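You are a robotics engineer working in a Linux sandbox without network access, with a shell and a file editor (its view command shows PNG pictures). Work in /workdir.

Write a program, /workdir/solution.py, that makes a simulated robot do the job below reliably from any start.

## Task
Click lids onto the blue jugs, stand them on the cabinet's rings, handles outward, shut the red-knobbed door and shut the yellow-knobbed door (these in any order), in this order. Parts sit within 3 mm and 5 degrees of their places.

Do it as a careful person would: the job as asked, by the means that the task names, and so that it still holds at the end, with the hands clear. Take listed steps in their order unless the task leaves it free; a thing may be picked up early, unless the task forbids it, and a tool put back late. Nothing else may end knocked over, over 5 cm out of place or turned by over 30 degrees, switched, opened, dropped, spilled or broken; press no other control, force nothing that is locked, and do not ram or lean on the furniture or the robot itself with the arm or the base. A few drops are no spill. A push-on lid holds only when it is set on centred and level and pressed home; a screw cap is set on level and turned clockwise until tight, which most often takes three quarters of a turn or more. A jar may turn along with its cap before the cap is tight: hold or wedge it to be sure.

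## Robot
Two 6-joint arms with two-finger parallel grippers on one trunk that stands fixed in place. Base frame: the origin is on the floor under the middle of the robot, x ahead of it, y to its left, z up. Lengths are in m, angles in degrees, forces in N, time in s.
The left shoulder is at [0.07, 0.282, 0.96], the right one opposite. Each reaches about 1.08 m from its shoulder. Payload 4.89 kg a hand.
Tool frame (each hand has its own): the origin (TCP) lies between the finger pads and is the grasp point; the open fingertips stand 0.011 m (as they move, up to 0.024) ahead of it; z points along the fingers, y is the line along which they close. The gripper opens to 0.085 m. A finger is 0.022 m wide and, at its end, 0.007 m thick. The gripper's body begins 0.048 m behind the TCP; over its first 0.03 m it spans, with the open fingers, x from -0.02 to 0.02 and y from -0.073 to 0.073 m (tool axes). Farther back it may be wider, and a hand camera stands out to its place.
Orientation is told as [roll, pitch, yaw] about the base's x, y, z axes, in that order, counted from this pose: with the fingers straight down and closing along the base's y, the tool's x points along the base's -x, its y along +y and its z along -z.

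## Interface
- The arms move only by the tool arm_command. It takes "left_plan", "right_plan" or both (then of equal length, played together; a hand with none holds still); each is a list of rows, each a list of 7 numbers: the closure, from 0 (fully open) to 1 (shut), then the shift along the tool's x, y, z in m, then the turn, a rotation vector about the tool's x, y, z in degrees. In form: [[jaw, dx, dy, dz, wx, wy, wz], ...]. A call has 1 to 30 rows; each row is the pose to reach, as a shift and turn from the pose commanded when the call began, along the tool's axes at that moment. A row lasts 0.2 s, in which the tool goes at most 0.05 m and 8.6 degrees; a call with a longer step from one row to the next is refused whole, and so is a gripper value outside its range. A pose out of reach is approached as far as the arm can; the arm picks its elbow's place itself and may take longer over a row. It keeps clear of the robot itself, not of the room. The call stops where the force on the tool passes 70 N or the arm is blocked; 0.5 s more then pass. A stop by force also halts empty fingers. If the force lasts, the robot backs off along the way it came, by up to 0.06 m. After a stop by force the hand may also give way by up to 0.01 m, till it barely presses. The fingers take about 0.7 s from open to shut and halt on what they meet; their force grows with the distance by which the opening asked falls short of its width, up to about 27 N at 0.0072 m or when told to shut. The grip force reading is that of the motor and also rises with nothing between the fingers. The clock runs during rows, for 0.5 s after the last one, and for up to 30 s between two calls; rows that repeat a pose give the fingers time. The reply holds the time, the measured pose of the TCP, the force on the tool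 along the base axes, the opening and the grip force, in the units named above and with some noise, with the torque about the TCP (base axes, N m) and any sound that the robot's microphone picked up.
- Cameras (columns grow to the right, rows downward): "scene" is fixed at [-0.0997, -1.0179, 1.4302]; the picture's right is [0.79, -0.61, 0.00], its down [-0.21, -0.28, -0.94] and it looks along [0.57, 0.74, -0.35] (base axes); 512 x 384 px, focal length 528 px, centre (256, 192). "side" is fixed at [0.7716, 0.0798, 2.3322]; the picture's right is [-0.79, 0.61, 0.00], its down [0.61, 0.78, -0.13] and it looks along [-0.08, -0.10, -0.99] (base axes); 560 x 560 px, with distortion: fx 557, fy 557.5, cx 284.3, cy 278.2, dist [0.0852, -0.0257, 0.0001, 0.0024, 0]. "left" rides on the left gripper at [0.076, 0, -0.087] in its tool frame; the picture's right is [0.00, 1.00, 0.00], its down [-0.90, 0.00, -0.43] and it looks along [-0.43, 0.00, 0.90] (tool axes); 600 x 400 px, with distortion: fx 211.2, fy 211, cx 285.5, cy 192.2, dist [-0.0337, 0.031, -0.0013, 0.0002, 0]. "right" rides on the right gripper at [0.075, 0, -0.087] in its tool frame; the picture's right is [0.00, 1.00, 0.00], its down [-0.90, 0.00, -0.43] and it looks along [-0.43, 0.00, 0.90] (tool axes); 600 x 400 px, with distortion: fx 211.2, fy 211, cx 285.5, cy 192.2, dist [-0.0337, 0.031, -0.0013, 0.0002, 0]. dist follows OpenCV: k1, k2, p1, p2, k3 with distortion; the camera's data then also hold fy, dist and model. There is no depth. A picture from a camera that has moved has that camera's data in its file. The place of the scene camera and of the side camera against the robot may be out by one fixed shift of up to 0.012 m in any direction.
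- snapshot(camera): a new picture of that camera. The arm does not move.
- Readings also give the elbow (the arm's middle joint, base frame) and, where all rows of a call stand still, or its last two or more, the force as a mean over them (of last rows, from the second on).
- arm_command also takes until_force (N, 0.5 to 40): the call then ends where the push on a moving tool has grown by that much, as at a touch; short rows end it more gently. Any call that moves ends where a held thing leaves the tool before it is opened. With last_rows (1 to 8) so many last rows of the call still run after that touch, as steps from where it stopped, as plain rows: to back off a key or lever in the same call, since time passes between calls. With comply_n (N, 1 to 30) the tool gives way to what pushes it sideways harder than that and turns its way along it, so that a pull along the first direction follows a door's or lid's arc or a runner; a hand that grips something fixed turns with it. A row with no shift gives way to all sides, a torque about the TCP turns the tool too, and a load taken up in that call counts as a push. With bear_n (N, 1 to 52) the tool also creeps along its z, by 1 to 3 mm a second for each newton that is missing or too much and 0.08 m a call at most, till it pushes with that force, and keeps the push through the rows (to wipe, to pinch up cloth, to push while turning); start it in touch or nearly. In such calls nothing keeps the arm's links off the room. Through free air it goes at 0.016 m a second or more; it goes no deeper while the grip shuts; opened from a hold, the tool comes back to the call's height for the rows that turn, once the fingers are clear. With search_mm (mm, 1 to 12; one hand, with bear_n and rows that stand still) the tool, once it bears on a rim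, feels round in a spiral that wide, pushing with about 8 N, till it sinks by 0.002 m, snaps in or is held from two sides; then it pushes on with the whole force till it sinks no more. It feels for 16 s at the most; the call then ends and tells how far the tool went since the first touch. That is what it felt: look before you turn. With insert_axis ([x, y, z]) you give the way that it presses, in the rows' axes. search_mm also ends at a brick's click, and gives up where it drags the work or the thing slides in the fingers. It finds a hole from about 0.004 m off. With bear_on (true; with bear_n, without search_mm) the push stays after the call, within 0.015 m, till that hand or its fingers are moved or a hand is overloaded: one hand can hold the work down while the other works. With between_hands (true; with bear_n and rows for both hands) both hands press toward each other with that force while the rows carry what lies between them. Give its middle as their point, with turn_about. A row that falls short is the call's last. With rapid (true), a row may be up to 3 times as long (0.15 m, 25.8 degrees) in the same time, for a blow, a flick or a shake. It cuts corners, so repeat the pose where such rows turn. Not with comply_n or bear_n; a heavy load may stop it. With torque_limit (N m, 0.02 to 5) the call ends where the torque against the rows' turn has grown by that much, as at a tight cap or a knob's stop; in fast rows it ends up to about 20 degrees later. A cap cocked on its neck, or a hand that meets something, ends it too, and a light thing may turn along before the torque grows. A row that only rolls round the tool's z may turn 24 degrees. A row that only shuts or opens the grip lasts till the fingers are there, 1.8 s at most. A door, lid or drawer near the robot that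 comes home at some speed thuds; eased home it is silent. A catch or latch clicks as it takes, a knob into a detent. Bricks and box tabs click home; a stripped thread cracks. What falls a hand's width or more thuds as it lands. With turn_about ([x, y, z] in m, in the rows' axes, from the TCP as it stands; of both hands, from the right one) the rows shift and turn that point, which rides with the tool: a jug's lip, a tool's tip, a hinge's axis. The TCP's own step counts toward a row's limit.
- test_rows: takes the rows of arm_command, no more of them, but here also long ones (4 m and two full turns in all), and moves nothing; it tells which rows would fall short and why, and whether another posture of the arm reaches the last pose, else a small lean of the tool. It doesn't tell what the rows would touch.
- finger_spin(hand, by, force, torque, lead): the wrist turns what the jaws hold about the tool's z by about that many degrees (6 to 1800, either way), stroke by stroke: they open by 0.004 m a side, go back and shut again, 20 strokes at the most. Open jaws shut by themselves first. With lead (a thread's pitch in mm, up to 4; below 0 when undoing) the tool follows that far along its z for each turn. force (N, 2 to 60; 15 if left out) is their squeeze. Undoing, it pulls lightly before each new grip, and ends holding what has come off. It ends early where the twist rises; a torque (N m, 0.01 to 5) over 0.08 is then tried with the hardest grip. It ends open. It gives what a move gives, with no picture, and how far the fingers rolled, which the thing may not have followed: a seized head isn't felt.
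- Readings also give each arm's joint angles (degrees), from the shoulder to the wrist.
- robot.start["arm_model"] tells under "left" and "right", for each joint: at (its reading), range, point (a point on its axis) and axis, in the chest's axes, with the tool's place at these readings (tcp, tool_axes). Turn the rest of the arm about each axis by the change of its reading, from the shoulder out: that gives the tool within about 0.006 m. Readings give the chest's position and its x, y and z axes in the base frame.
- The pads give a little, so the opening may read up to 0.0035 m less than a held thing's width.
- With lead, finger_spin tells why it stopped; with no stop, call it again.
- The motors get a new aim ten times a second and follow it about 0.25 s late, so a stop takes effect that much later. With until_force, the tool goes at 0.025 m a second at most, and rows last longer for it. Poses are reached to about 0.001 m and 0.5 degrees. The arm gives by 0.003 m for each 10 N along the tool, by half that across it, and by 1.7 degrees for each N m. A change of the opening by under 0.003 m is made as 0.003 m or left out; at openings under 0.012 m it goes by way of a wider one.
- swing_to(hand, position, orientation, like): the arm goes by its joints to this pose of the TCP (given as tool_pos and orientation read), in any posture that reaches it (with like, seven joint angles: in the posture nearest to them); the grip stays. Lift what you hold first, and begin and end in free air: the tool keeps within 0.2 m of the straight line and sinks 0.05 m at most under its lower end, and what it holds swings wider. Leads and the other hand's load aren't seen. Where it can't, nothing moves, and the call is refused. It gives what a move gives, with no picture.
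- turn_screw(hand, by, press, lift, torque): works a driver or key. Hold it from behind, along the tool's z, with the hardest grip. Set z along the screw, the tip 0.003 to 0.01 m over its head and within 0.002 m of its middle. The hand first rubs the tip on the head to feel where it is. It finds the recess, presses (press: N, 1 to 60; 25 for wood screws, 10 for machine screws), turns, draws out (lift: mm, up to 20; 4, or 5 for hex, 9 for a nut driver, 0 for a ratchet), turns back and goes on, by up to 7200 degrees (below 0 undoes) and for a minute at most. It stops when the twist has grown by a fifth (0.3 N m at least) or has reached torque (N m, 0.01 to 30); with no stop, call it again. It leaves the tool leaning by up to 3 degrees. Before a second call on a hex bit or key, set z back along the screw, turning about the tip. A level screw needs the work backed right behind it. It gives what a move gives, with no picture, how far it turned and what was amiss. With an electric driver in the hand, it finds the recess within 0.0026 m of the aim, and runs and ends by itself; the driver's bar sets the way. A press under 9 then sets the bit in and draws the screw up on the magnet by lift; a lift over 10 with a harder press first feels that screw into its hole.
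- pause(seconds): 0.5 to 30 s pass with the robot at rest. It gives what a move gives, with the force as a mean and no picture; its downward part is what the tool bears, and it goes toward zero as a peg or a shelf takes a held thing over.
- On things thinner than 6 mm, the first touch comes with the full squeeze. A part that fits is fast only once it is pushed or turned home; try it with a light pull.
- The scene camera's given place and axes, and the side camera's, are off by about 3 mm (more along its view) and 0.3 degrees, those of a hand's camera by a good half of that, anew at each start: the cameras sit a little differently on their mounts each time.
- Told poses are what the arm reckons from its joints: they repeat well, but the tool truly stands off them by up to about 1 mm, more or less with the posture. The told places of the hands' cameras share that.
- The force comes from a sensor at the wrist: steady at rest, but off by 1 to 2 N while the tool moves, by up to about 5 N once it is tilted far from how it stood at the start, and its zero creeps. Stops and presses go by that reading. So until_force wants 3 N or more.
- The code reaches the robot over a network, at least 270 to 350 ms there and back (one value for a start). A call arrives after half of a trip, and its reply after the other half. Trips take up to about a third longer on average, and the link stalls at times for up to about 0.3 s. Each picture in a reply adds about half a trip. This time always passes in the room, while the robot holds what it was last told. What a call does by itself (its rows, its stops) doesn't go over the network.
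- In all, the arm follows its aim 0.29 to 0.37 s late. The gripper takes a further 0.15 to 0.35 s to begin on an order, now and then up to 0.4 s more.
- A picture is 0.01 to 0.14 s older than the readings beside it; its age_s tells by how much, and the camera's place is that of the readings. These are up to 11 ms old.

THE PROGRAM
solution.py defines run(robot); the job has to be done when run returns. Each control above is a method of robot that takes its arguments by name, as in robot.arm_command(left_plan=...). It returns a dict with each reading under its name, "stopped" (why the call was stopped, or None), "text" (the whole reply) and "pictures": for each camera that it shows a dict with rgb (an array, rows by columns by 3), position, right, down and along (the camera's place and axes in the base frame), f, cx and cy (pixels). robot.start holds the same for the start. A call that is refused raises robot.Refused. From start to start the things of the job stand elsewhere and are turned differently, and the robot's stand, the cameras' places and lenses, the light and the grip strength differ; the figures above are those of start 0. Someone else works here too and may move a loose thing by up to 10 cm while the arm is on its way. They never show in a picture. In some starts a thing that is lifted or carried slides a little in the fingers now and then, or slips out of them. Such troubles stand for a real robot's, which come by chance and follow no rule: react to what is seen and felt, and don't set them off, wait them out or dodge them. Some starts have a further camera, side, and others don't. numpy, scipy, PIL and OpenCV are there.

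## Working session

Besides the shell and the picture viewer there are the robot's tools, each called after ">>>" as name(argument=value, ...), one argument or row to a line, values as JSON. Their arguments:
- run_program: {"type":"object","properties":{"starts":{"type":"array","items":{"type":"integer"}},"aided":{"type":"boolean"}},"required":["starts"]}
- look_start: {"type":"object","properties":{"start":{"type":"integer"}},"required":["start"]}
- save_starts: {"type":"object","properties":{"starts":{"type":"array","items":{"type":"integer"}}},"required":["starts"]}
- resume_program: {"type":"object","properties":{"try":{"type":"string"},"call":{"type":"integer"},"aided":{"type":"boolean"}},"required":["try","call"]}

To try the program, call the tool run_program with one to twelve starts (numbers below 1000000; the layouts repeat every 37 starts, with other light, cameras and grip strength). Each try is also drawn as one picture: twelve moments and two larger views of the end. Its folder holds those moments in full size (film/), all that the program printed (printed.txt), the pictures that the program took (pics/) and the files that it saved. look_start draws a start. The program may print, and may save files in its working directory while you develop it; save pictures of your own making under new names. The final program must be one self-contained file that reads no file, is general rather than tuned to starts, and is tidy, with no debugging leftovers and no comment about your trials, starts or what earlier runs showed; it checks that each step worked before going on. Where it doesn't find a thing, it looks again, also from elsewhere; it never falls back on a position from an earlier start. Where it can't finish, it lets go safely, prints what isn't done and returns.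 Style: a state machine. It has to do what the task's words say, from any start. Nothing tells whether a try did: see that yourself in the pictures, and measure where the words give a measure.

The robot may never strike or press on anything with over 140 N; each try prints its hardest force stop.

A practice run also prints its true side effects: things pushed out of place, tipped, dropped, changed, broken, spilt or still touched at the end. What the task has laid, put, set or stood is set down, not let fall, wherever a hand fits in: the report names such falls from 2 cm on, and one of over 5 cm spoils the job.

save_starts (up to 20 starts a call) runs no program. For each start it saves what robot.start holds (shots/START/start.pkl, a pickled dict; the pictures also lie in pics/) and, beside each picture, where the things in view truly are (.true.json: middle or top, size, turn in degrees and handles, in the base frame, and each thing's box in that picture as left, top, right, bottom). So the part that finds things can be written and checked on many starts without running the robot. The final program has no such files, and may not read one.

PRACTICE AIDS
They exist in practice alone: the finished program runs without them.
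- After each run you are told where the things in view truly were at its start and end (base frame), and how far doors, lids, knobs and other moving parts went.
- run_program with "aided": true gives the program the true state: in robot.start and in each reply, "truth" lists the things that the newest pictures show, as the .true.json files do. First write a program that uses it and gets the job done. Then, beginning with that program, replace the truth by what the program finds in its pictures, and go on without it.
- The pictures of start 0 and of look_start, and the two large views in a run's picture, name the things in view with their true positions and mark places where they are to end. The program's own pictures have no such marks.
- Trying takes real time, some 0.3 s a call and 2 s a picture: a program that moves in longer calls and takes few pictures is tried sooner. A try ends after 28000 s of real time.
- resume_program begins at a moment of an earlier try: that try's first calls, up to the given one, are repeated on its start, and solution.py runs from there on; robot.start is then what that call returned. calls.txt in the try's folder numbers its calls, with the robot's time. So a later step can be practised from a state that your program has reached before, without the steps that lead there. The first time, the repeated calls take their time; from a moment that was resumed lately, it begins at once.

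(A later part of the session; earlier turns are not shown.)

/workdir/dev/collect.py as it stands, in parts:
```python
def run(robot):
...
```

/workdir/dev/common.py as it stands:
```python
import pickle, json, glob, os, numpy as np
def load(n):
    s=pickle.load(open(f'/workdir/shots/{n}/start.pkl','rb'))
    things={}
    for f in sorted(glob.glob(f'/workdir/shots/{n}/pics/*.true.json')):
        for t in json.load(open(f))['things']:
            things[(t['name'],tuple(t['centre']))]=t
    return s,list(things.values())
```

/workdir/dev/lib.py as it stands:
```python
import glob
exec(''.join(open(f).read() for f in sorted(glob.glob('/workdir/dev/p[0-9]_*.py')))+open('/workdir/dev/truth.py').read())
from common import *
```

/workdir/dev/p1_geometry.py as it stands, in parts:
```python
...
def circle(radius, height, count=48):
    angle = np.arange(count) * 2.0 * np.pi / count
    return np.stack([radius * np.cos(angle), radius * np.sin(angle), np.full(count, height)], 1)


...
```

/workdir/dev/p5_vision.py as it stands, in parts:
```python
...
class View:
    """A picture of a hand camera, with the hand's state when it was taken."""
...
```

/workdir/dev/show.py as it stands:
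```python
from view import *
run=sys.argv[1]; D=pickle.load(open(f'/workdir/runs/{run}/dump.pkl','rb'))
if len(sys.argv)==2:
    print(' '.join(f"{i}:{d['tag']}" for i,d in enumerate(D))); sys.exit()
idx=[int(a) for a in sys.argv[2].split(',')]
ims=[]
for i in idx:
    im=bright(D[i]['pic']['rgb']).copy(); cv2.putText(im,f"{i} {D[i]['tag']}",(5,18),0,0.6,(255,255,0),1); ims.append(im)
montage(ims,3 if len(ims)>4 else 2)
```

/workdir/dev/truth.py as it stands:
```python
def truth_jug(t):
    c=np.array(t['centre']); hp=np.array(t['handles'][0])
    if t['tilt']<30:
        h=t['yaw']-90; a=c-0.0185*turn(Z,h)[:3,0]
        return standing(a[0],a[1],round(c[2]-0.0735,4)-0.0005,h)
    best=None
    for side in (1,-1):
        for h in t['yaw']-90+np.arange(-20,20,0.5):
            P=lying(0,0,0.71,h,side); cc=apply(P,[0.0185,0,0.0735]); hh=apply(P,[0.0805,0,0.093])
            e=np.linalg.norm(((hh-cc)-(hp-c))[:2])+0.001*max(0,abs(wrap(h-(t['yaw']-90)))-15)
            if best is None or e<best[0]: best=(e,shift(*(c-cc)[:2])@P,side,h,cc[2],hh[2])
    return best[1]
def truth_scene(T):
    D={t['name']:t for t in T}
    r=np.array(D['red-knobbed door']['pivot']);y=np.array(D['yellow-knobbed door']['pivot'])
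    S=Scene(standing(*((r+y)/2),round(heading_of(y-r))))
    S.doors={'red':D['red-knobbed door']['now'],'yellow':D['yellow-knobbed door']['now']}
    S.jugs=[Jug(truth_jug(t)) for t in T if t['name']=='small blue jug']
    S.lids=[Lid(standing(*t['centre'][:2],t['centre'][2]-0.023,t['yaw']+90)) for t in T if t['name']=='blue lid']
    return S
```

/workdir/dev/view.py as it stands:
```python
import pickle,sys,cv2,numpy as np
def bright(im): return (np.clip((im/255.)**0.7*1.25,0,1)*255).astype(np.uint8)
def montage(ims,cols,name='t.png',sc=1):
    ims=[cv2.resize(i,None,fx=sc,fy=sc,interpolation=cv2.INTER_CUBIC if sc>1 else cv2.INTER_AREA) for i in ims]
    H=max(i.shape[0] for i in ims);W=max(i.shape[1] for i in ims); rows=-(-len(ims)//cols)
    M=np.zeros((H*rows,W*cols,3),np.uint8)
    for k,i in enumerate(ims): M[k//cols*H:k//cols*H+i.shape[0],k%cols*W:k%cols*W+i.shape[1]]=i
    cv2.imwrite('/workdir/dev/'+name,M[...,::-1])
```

>>> run_program(
  starts=[0,3,16,21,28,32,35,8],
  aided=true,
)

```text
start 0: the program ran to its end; ended at 111 s after 47 calls; force stops 0; side effects: none; picture: runs/008_start0/film.png
truly, at the start (base frame, m): small blue jug middle [0.615, 0.367, 0.796], turned -101.0 degrees; small blue jug middle [0.433, 0.279, 0.796], turned -65.0 degrees; small blue jug middle [1.103, -0.334, 0.744], turned 49.0 degrees; blue lid middle [0.574, 0.093, 0.745], turned -75.0 degrees; blue lid middle [0.663, 0.005, 0.745], turned -35.0 degrees; blue lid middle [0.751, -0.083, 0.745], turned 5.0 degrees; red-knobbed door middle [0.526, 0.186, 0.851], turned to 112.0 degrees (shut 0.0, open 120.0); yellow-knobbed door middle [0.843, -0.131, 0.851], turned to 112.0 degrees (shut 0.0, open 120.0); jug cabinet middle [0.8, 0.143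, 0.849], turned -45.0 degrees
truly, at the end (base frame, m): small blue jug middle [0.615, 0.367, 0.796], turned -101.0 degrees; small blue jug middle [0.433, 0.279, 0.796], turned -65.0 degrees; small blue jug middle [1.103, -0.334, 0.744], turned 49.0 degrees; blue lid middle [0.574, 0.093, 0.745], turned -75.0 degrees; blue lid middle [0.663, 0.005, 0.745], turned -35.0 degrees; blue lid middle [0.751, -0.083, 0.745], turned 5.0 degrees; red-knobbed door middle [0.526, 0.186, 0.851], turned to 112.0 degrees (shut 0.0, open 120.0); yellow-knobbed door middle [0.843, -0.131, 0.851], turned to 112.0 degrees (shut 0.0, open 120.0)
truly, parts that move: red-knobbed door turns from 0 (shut) to 120 (open) degrees: 112 at the start, 112 to 112 on the way, 112 at the end; yellow-knobbed door turns from 0 (shut) to 120 (open) degrees: 112 at the start, 112 to 112 on the way, 112 at the end; left glass door turns from 0 (shut) to 95 (open) degrees: 0 at the start, 0 to 0 on the way, 0 at the end

start 3: the program ran to its end; ended at 103 s after 46 calls; force stops 0; side effects: none; picture: runs/008_start3/film.png
truly, at the start (base frame, m): small blue jug middle [0.683, 0.379, 0.796], turned -104.0 degrees; small blue jug middle [0.48, 0.23, 0.796], turned 160.0 degrees; small blue jug middle [1.071, -0.245, 0.796], turned -146.0 degrees; blue lid middle [0.645, 0.093, 0.745], turned -75.0 degrees; blue lid middle [0.733, 0.005, 0.745], turned -35.0 degrees; blue lid middle [0.793, -0.12, 0.745], turned -119.0 degrees; red-knobbed door middle [0.597, 0.186, 0.851], turned to 112.0 degrees (shut 0.0, open 120.0); yellow-knobbed door middle [0.914, -0.131, 0.851], turned to 112.0 degrees (shut 0.0, open 120.0); jug cabinet middle [0.871, 0.142, 0.849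], turned -45.0 degrees
truly, at the end (base frame, m): small blue jug middle [0.683, 0.379, 0.796], turned -104.0 degrees; small blue jug middle [0.48, 0.23, 0.796], turned 160.0 degrees; small blue jug middle [1.071, -0.245, 0.796], turned -146.0 degrees; blue lid middle [0.645, 0.093, 0.745], turned -75.0 degrees; blue lid middle [0.733, 0.005, 0.745], turned -35.0 degrees; blue lid middle [0.793, -0.12, 0.745], turned -119.0 degrees; red-knobbed door middle [0.597, 0.186, 0.851], turned to 112.0 degrees (shut 0.0, open 120.0); yellow-knobbed door middle [0.914, -0.131, 0.851], turned to 112.0 degrees (shut 0.0, open 120.0)
truly, parts that move: red-knobbed door turns from 0 (shut) to 120 (open) degrees: 112 at the start, 112 to 112 on the way, 112 at the end; yellow-knobbed door turns from 0 (shut) to 120 (open) degrees: 112 at the start, 112 to 112 on the way, 112 at the end

start 16: the program ran to its end; ended at 126 s after 52 calls; force stops 0; side effects: none; picture: runs/008_start16/film.png
truly, at the start (base frame, m): small blue jug middle [0.836, 0.354, 0.796], turned -13.0 degrees; small blue jug middle [0.742, 0.479, 0.744], turned -171.0 degrees; small blue jug middle [0.799, -0.378, 0.796], turned -107.0 degrees; blue lid middle [0.909, 0.197, 0.745], turned 118.0 degrees; blue lid middle [0.672, -0.065, 0.745], turned -80.0 degrees; blue lid middle [0.672, -0.19, 0.745], turned -40.0 degrees; red-knobbed door middle [0.703, 0.159, 0.851], turned to 112.0 degrees (shut 0.0, open 120.0); yellow-knobbed door middle [0.703, -0.289, 0.851], turned to 112.0 degrees (shut 0.0, open 120.0)
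truly, at the end (base frame, m): small blue jug middle [0.836, 0.354, 0.796], turned -13.0 degrees; small blue jug middle [0.742, 0.479, 0.744], turned -171.0 degrees; small blue jug middle [0.799, -0.378, 0.796], turned -107.0 degrees; blue lid middle [0.909, 0.197, 0.745], turned 118.0 degrees; blue lid middle [0.672, -0.065, 0.745], turned -80.0 degrees; blue lid middle [0.672, -0.19, 0.745], turned -40.0 degrees; red-knobbed door middle [0.703, 0.159, 0.851], turned to 112.0 degrees (shut 0.0, open 120.0); yellow-knobbed door middle [0.703, -0.289, 0.851], turned to 112.0 degrees (shut 0.0, open 120.0); jug cabinet middle [0.866, -0.065, 0.849], turned -90.0 degrees; pine board middle [0.78, -0.065, 0.722], turned -90.0 degrees
truly, parts that move: red-knobbed door turns from 0 (shut) to 120 (open) degrees: 112 at the start, 112 to 112 on the way, 112 at the end; yellow-knobbed door turns from 0 (shut) to 120 (open) degrees: 112 at the start, 112 to 112 on the way, 112 at the end

start 21: the program ran to its end; ended at 111 s after 47 calls; force stops 0; side effects: none; picture: runs/008_start21/film.png
truly, at the start (base frame, m): small blue jug middle [0.663, 0.282, 0.796], turned -164.0 degrees; small blue jug middle [0.533, 0.178, 0.796], turned -65.0 degrees; small blue jug middle [0.964, -0.324, 0.796], turned -126.0 degrees; blue lid middle [0.61, -0.013, 0.745], turned -75.0 degrees; blue lid middle [0.698, -0.101, 0.745], turned -35.0 degrees; blue lid middle [0.786, -0.189, 0.745], turned 5.0 degrees; red-knobbed door middle [0.562, 0.08, 0.851], turned to 112.0 degrees (shut 0.0, open 120.0); yellow-knobbed door middle [0.879, -0.237, 0.851], turned to 112.0 degrees (shut 0.0, open 120.0); jug cabinet middle [0.835, 0.037, 0.849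], turned -45.0 degrees
truly, at the end (base frame, m): small blue jug middle [0.663, 0.282, 0.796], turned -164.0 degrees; small blue jug middle [0.533, 0.178, 0.796], turned -65.0 degrees; small blue jug middle [0.964, -0.324, 0.796], turned -126.0 degrees; blue lid middle [0.61, -0.013, 0.745], turned -75.0 degrees; blue lid middle [0.698, -0.101, 0.745], turned -35.0 degrees; blue lid middle [0.786, -0.189, 0.745], turned 5.0 degrees; red-knobbed door middle [0.562, 0.08, 0.851], turned to 112.0 degrees (shut 0.0, open 120.0); yellow-knobbed door middle [0.879, -0.237, 0.851], turned to 112.0 degrees (shut 0.0, open 120.0)
truly, parts that move: red-knobbed door turns from 0 (shut) to 120 (open) degrees: 112 at the start, 112 to 112 on the way, 112 at the end; yellow-knobbed door turns from 0 (shut) to 120 (open) degrees: 112 at the start, 112 to 112 on the way, 112 at the end; left glass door turns from 0 (shut) to 95 (open) degrees: 0 at the start, 0 to 0 on the way, 0 at the end

start 28: the program ran to its end; ended at 119 s after 49 calls; force stops 0; side effects: none; picture: runs/008_start28/film.png
truly, at the start (base frame, m): small blue jug middle [0.48, 0.501, 0.745], turned -153.0 degrees; small blue jug middle [0.368, 0.124, 0.796], turned 134.0 degrees; small blue jug middle [0.932, -0.316, 0.796], turned -104.0 degrees; blue lid middle [0.539, -0.013, 0.745], turned -75.0 degrees; blue lid middle [0.627, -0.101, 0.745], turned -35.0 degrees; blue lid middle [0.738, -0.189, 0.745], turned 43.0 degrees; red-knobbed door middle [0.491, 0.08, 0.851], turned to 112.0 degrees (shut 0.0, open 120.0); yellow-knobbed door middle [0.808, -0.237, 0.851], turned to 112.0 degrees (shut 0.0, open 120.0); jug cabinet middle [0.765, 0.037, 0.849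], turned -45.0 degrees
truly, at the end (base frame, m): small blue jug middle [0.48, 0.501, 0.745], turned -153.0 degrees; small blue jug middle [0.368, 0.124, 0.796], turned 134.0 degrees; small blue jug middle [0.932, -0.316, 0.796], turned -104.0 degrees; blue lid middle [0.539, -0.013, 0.745], turned -75.0 degrees; blue lid middle [0.627, -0.101, 0.745], turned -35.0 degrees; blue lid middle [0.738, -0.189, 0.745], turned 43.0 degrees; red-knobbed door middle [0.491, 0.08, 0.851], turned to 112.0 degrees (shut 0.0, open 120.0); yellow-knobbed door middle [0.808, -0.237, 0.851], turned to 112.0 degrees (shut 0.0, open 120.0)
truly, parts that move: red-knobbed door turns from 0 (shut) to 120 (open) degrees: 112 at the start, 112 to 112 on the way, 112 at the end; yellow-knobbed door turns from 0 (shut) to 120 (open) degrees: 112 at the start, 112 to 112 on the way, 112 at the end; left glass door turns from 0 (shut) to 95 (open) degrees: 0 at the start, 0 to 0 on the way, 0 at the end

start 32: the program ran to its end; ended at 125 s after 52 calls; force stops 0; side effects: none; picture: runs/008_start32/film.png
truly, at the start (base frame, m): small blue jug middle [0.852, 0.494, 0.775], turned 179.0 degrees; small blue jug middle [0.7, 0.489, 0.744], turned -176.0 degrees; small blue jug middle [0.79, -0.459, 0.796], turned -82.0 degrees; blue lid middle [0.719, 0.054, 0.745], turned -176.0 degrees; blue lid middle [0.672, -0.065, 0.745], turned -80.0 degrees; blue lid middle [0.672, -0.19, 0.745], turned -40.0 degrees; red-knobbed door middle [0.703, 0.159, 0.851], turned to 112.0 degrees (shut 0.0, open 120.0); yellow-knobbed door middle [0.703, -0.289, 0.851], turned to 112.0 degrees (shut 0.0, open 120.0)
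truly, at the end (base frame, m): small blue jug middle [0.852, 0.494, 0.775], turned 179.0 degrees; small blue jug middle [0.7, 0.489, 0.744], turned -176.0 degrees; small blue jug middle [0.79, -0.459, 0.796], turned -82.0 degrees; blue lid middle [0.719, 0.054, 0.745], turned -176.0 degrees; blue lid middle [0.672, -0.065, 0.745], turned -80.0 degrees; blue lid middle [0.672, -0.19, 0.745], turned -40.0 degrees; red-knobbed door middle [0.703, 0.159, 0.851], turned to 112.0 degrees (shut 0.0, open 120.0); yellow-knobbed door middle [0.703, -0.289, 0.851], turned to 112.0 degrees (shut 0.0, open 120.0); jug cabinet middle [0.866, -0.065, 0.849], turned -90.0 degrees
truly, parts that move: red-knobbed door turns from 0 (shut) to 120 (open) degrees: 112 at the start, 112 to 112 on the way, 112 at the end; yellow-knobbed door turns from 0 (shut) to 120 (open) degrees: 112 at the start, 112 to 112 on the way, 112 at the end

start 35: the program ran to its end; ended at 122 s after 47 calls; force stops 0; side effects: none; picture: runs/008_start35/film.png
truly, at the start (base frame, m): small blue jug middle [0.517, 0.283, 0.796], turned -148.0 degrees; small blue jug middle [0.313, 0.101, 0.796], turned 62.0 degrees; small blue jug middle [0.966, -0.39, 0.796], turned 68.0 degrees; blue lid middle [0.541, -0.093, 0.745], turned -110.0 degrees; blue lid middle [0.554, 0.124, 0.745], turned -52.0 degrees; blue lid middle [0.617, -0.213, 0.745], turned -81.0 degrees; red-knobbed door middle [0.491, 0.009, 0.851], turned to 112.0 degrees (shut 0.0, open 120.0); yellow-knobbed door middle [0.808, -0.308, 0.851], turned to 112.0 degrees (shut 0.0, open 120.0)
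truly, at the end (base frame, m): small blue jug middle [0.517, 0.283, 0.796], turned -148.0 degrees; small blue jug middle [0.313, 0.101, 0.796], turned 62.0 degrees; small blue jug middle [0.966, -0.39, 0.796], turned 68.0 degrees; blue lid middle [0.541, -0.093, 0.745], turned -110.0 degrees; blue lid middle [0.554, 0.124, 0.745], turned -52.0 degrees; blue lid middle [0.617, -0.213, 0.745], turned -81.0 degrees; red-knobbed door middle [0.491, 0.009, 0.851], turned to 112.0 degrees (shut 0.0, open 120.0); yellow-knobbed door middle [0.808, -0.308, 0.851], turned to 112.0 degrees (shut 0.0, open 120.0)
truly, parts that move: red-knobbed door turns from 0 (shut) to 120 (open) degrees: 112 at the start, 112 to 112 on the way, 112 at the end; yellow-knobbed door turns from 0 (shut) to 120 (open) degrees: 112 at the start, 112 to 112 on the way, 112 at the end; left glass door turns from 0 (shut) to 95 (open) degrees: 0 at the start, 0 to 0 on the way, 0 at the end

start 8: the program ran to its end; ended at 108 s after 46 calls; force stops 0; side effects: none; picture: runs/008_start8/film.png
truly, at the start (base frame, m): small blue jug middle [0.612, 0.29, 0.796], turned 55.0 degrees; small blue jug middle [0.439, 0.259, 0.796], turned -132.0 degrees; small blue jug middle [1.055, -0.272, 0.796], turned -48.0 degrees; blue lid middle [0.645, 0.093, 0.745], turned -75.0 degrees; blue lid middle [0.733, 0.005, 0.745], turned -35.0 degrees; blue lid middle [0.809, -0.091, 0.745], turned -130.0 degrees; red-knobbed door middle [0.597, 0.186, 0.851], turned to 112.0 degrees (shut 0.0, open 120.0); yellow-knobbed door middle [0.914, -0.131, 0.851], turned to 112.0 degrees (shut 0.0, open 120.0)
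truly, at the end (base frame, m): small blue jug middle [0.612, 0.29, 0.796], turned 55.0 degrees; small blue jug middle [0.439, 0.259, 0.796], turned -132.0 degrees; small blue jug middle [1.055, -0.272, 0.796], turned -48.0 degrees; blue lid middle [0.645, 0.093, 0.745], turned -75.0 degrees; blue lid middle [0.733, 0.005, 0.745], turned -35.0 degrees; blue lid middle [0.809, -0.091, 0.745], turned -130.0 degrees; red-knobbed door middle [0.597, 0.186, 0.851], turned to 112.0 degrees (shut 0.0, open 120.0); yellow-knobbed door middle [0.914, -0.131, 0.851], turned to 112.0 degrees (shut 0.0, open 120.0)
truly, parts that move: red-knobbed door turns from 0 (shut) to 120 (open) degrees: 112 at the start, 112 to 112 on the way, 112 at the end; yellow-knobbed door turns from 0 (shut) to 120 (open) degrees: 112 at the start, 112 to 112 on the way, 112 at the end
```

```bash
cd /workdir/dev
cat ../runs/008_start32/log.txt; python3 show.py 008_start32; python3 -c "
from common import *
for n in range(37):
    s,T=load(n)
    for t in T:
        if t['name']=='small blue jug' and (t['tilt']>1 or abs(t['centre'][2]-0.796)>0.0015): print(n,t)
        if t['name']=='blue lid' and (t['tilt']>1 or abs(t['centre'][2]-0.745)>0.0015): print(n,t)
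"; python3 show.py 008_start32 0,2,3,6,7,8,9,10,11
```

```text
calib left 0 56 0.33 [-0.   -0.35  0.17]
calib left 30 28 0.8 [ 0.14 -0.15  0.32]
calib left -60 14 0.43 [-0.17 -0.    0.38]
survey left 0 14 0.29 [-0.08 -0.31  0.43]
survey left 0 14 0.25 [-0.3  -0.17  0.45]
survey left 0 14 0.2 [-0.55 -0.21  0.45]
jugtop left 165 14 0.17 [-0.53  0.17  0.2 ]
jugside left -15 42 -0.46 [-0.62 -0.12  0.17]
jugtop left 165 14 0.14 [-0.53  0.02  0.2 ]
jugside left -15 42 -0.49 [-0.62 -0.28  0.17]
calib right 0 56 0.3 [-0.   -0.35  0.17]
calib right 60 14 0.4 [ 0.17 -0.    0.38]
calib right -30 28 0.77 [-0.14 -0.15  0.32]
survey right 0 14 0.26 [ 0.08 -0.31  0.43]
survey right 0 14 0.23 [ 0.3  -0.17  0.45]
survey right -30 28 0.38 [ 0.4  -0.25  0.39]
jugtop right -165 14 0.14 [0.37 0.11 0.32]
jugside right 0 42 -0.43 [ 0.39 -0.19  0.23]
0:first 1:first 2:calib 3:calib 4:calib 5:survey 6:survey 7:survey 8:jugtop 9:jugside 10:jugtop 11:jugside 12:calib 13:calib 14:calib 15:survey 16:survey 17:survey 18:jugtop 19:jugside
0 {'name': 'small blue jug', 'centre': [1.103, -0.334, 0.744], 'size': [0.09, 0.135, 0.147], 'yaw': 49.0, 'tilt': 86, 'foot_top_z': [0.67, 0.818], 'handles': [[1.091, -0.393, 0.72]], 'box': [73, 285, 135, 330]}
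11 {'name': 'small blue jug', 'centre': [0.408, 0.456, 0.744], 'size': [0.09, 0.135, 0.147], 'yaw': -135.0, 'tilt': 86, 'foot_top_z': [0.67, 0.818], 'handles': [[0.35, 0.44, 0.72]], 'box': [421, 206, 490, 270]}
13 {'name': 'small blue jug', 'centre': [0.345, 0.31, 0.744], 'size': [0.09, 0.135, 0.147], 'yaw': -112.0, 'tilt': 86, 'foot_top_z': [0.67, 0.818], 'handles': [[0.297, 0.273, 0.72]], 'box': [392, 146, 425, 197]}
16 {'name': 'small blue jug', 'centre': [0.742, 0.479, 0.744], 'size': [0.09, 0.135, 0.147], 'yaw': -171.0, 'tilt': 86, 'foot_top_z': [0.67, 0.818], 'handles': [[0.685, 0.501, 0.72]], 'box': [288, 407, 367, 494]}
23 {'name': 'small blue jug', 'centre': [0.813, 0.477, 0.744], 'size': [0.09, 0.135, 0.147], 'yaw': -170.0, 'tilt': 86, 'foot_top_z': [0.67, 0.818], 'handles': [[0.757, 0.497, 0.72]], 'box': [428, 295, 498, 351]}
28 {'name': 'small blue jug', 'centre': [0.48, 0.501, 0.745], 'size': [0.09, 0.135, 0.147], 'yaw': -153.0, 'tilt': 86, 'foot_top_z': [0.673, 0.817], 'handles': [[0.514, 0.553, 0.723]], 'box': [418, 297, 481, 351]}
32 {'name': 'small blue jug', 'centre': [0.852, 0.494, 0.775], 'size': [0.09, 0.135, 0.147], 'yaw': 179.0, 'tilt': 80, 'foot_top_z': [0.696, 0.854], 'handles': [[0.852, 0.524, 0.717]], 'box': [377, 88, 442, 164]}
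32 {'name': 'small blue jug', 'centre': [0.7, 0.489, 0.744], 'size': [0.09, 0.135, 0.147], 'yaw': -176.0, 'tilt': 86, 'foot_top_z': [0.67, 0.818], 'handles': [[0.645, 0.515, 0.72]], 'box': [320, 67, 387, 142]}
34 {'name': 'small blue jug', 'centre': [0.778, 0.481, 0.744], 'size': [0.09, 0.135, 0.147], 'yaw': 163.0, 'tilt': 86, 'foot_top_z': [0.67, 0.818], 'handles': [[0.837, 0.494, 0.72]], 'box': [421, 253, 487, 307]}
```

View /workdir/dev/t.png

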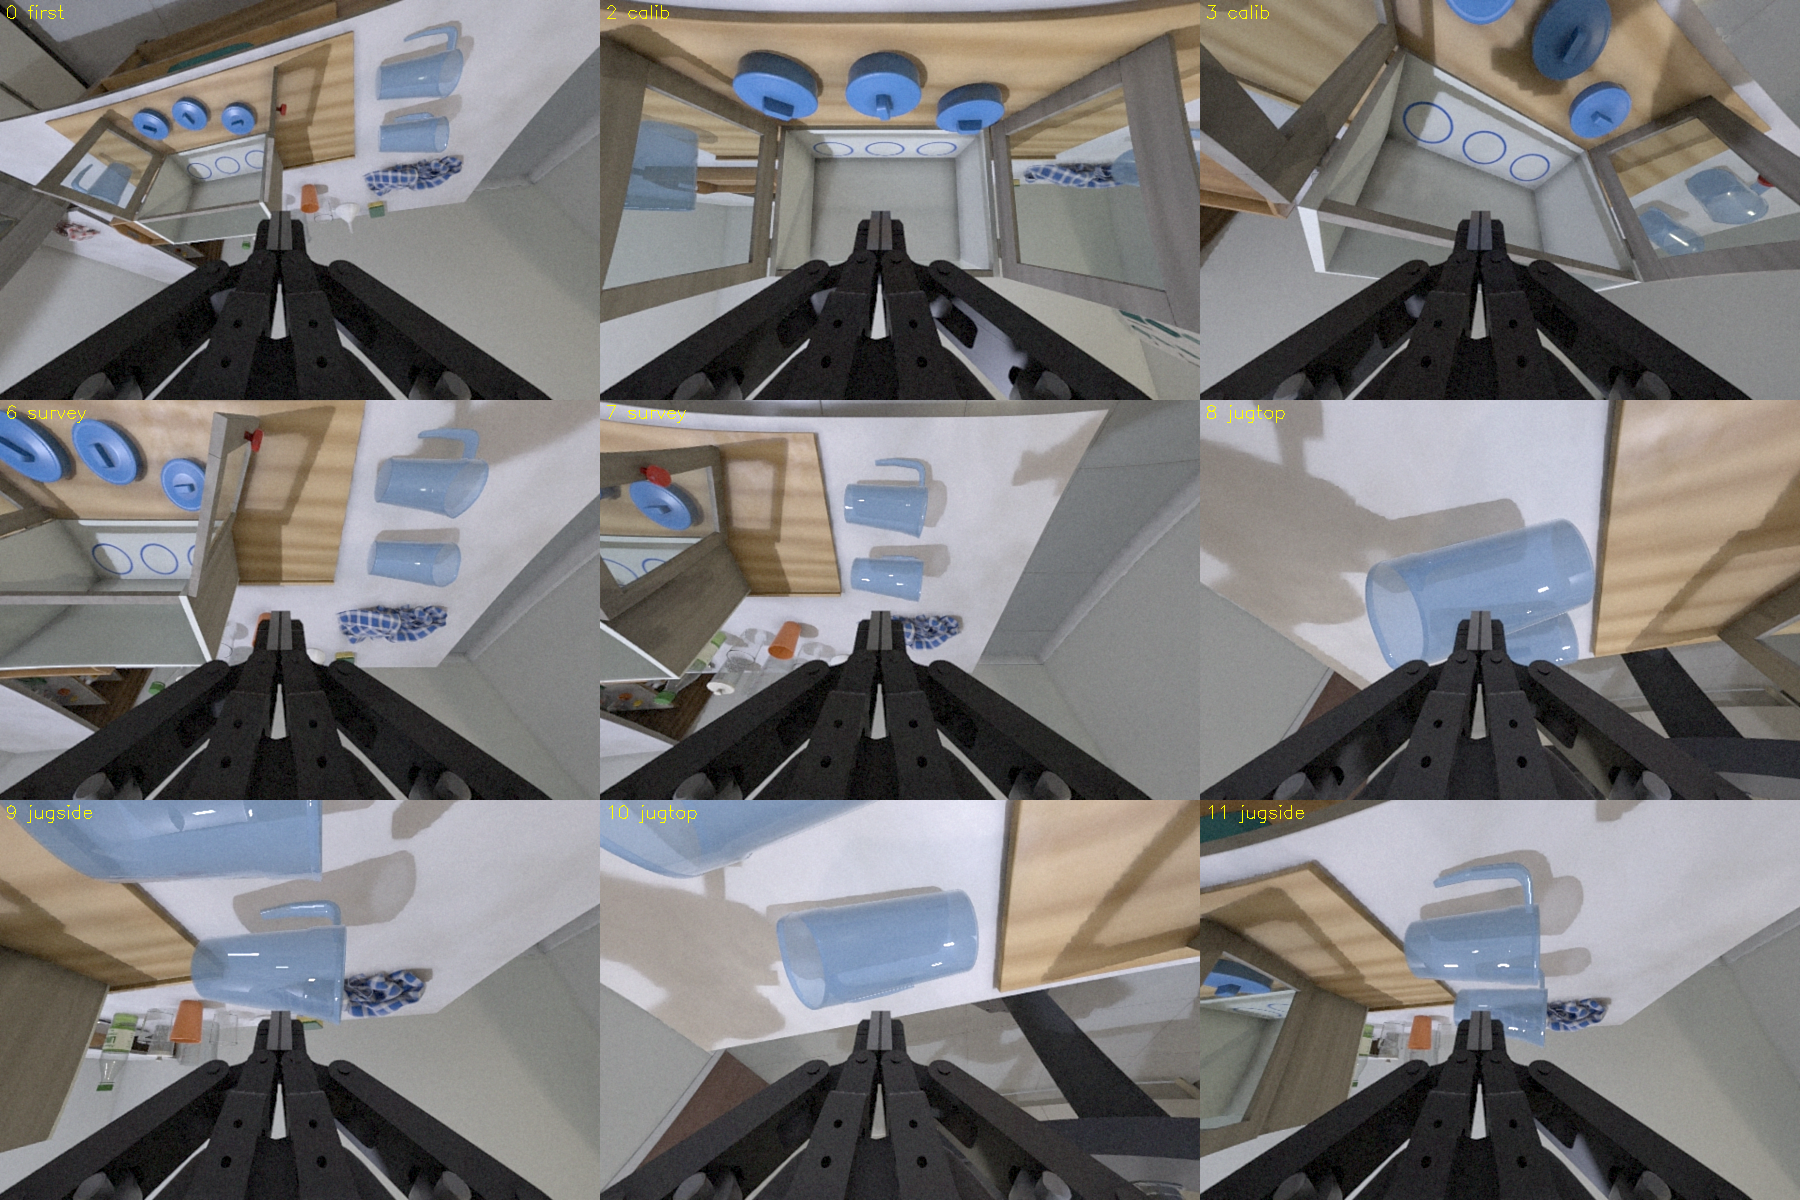

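```bash
cd /workdir/dev
cat > vlib.py <<'E'
from lib import *
from view import *
import time
class FH:
    def __init__(s,side): s.side=side; s.mount=np.eye(4)
def views_of(run):
    D=pickle.load(open(f'/workdir/runs/{run}/dump.pkl','rb')); H={k:FH(k) for k in('left','right')}; V=[]
    for d in D:
        h=H[d['side']]; h.pose=d['tool']; h.width=d['width']; v=View(d['pic'],h); v.rgb=d['pic']['rgb']; v.tag=d['tag']; v.truth=d.get('truth'); v.d=d; V.append(v)
    return V,H
def start_of(run): return int(run.split('start')[1])
R8=['008_start%d'%n for n in (0,3,8,16,21,28,32,35)]
def bluepic(v): return cv2.cvtColor(np.clip(128+v.blue*400,0,255).astype(np.uint8),cv2.COLOR_GRAY2RGB)
def crop(im,c,r,sc):
    M=np.float32([[sc,0,r*sc-c[0]*sc],[0,sc,r*sc-c[1]*sc]]); return cv2.warpAffine(im,M,(2*r*sc,2*r*sc),flags=cv2.INTER_CUBIC),M
def dots(im,px,M=None,col=(255,0,0),r=1):
    if M is not None: px=px@M[:,:2].T+M[:,2]
    for p in px: cv2.circle(im,tuple(int(round(x*8)) for x in p),r*8,col,-1,cv2.LINE_AA,3)
E
cat > q.py <<'E'
from vlib import *
V,H=views_of('006_start13'); W,_=views_of('008_start21')
ims=[]
for v in (V[0],V[4],W[2]):
    im=bright(v.rgb).copy(); e=cv2.Canny((v.free*255).astype(np.uint8),50,100)>0; im[e]=(255,0,0); ims.append(im)
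for tag in ('jugtop','jugside'):
  row=[v for v in W if v.tag==tag]
  ims+=[np.hstack([crop(f(v),(285,135),75,2)[0] for f in (lambda v:bright(v.rgb),bluepic)]) for v in row[:3]]
montage(ims,3)
E
python3 q.py
```

```text
(no output)
```

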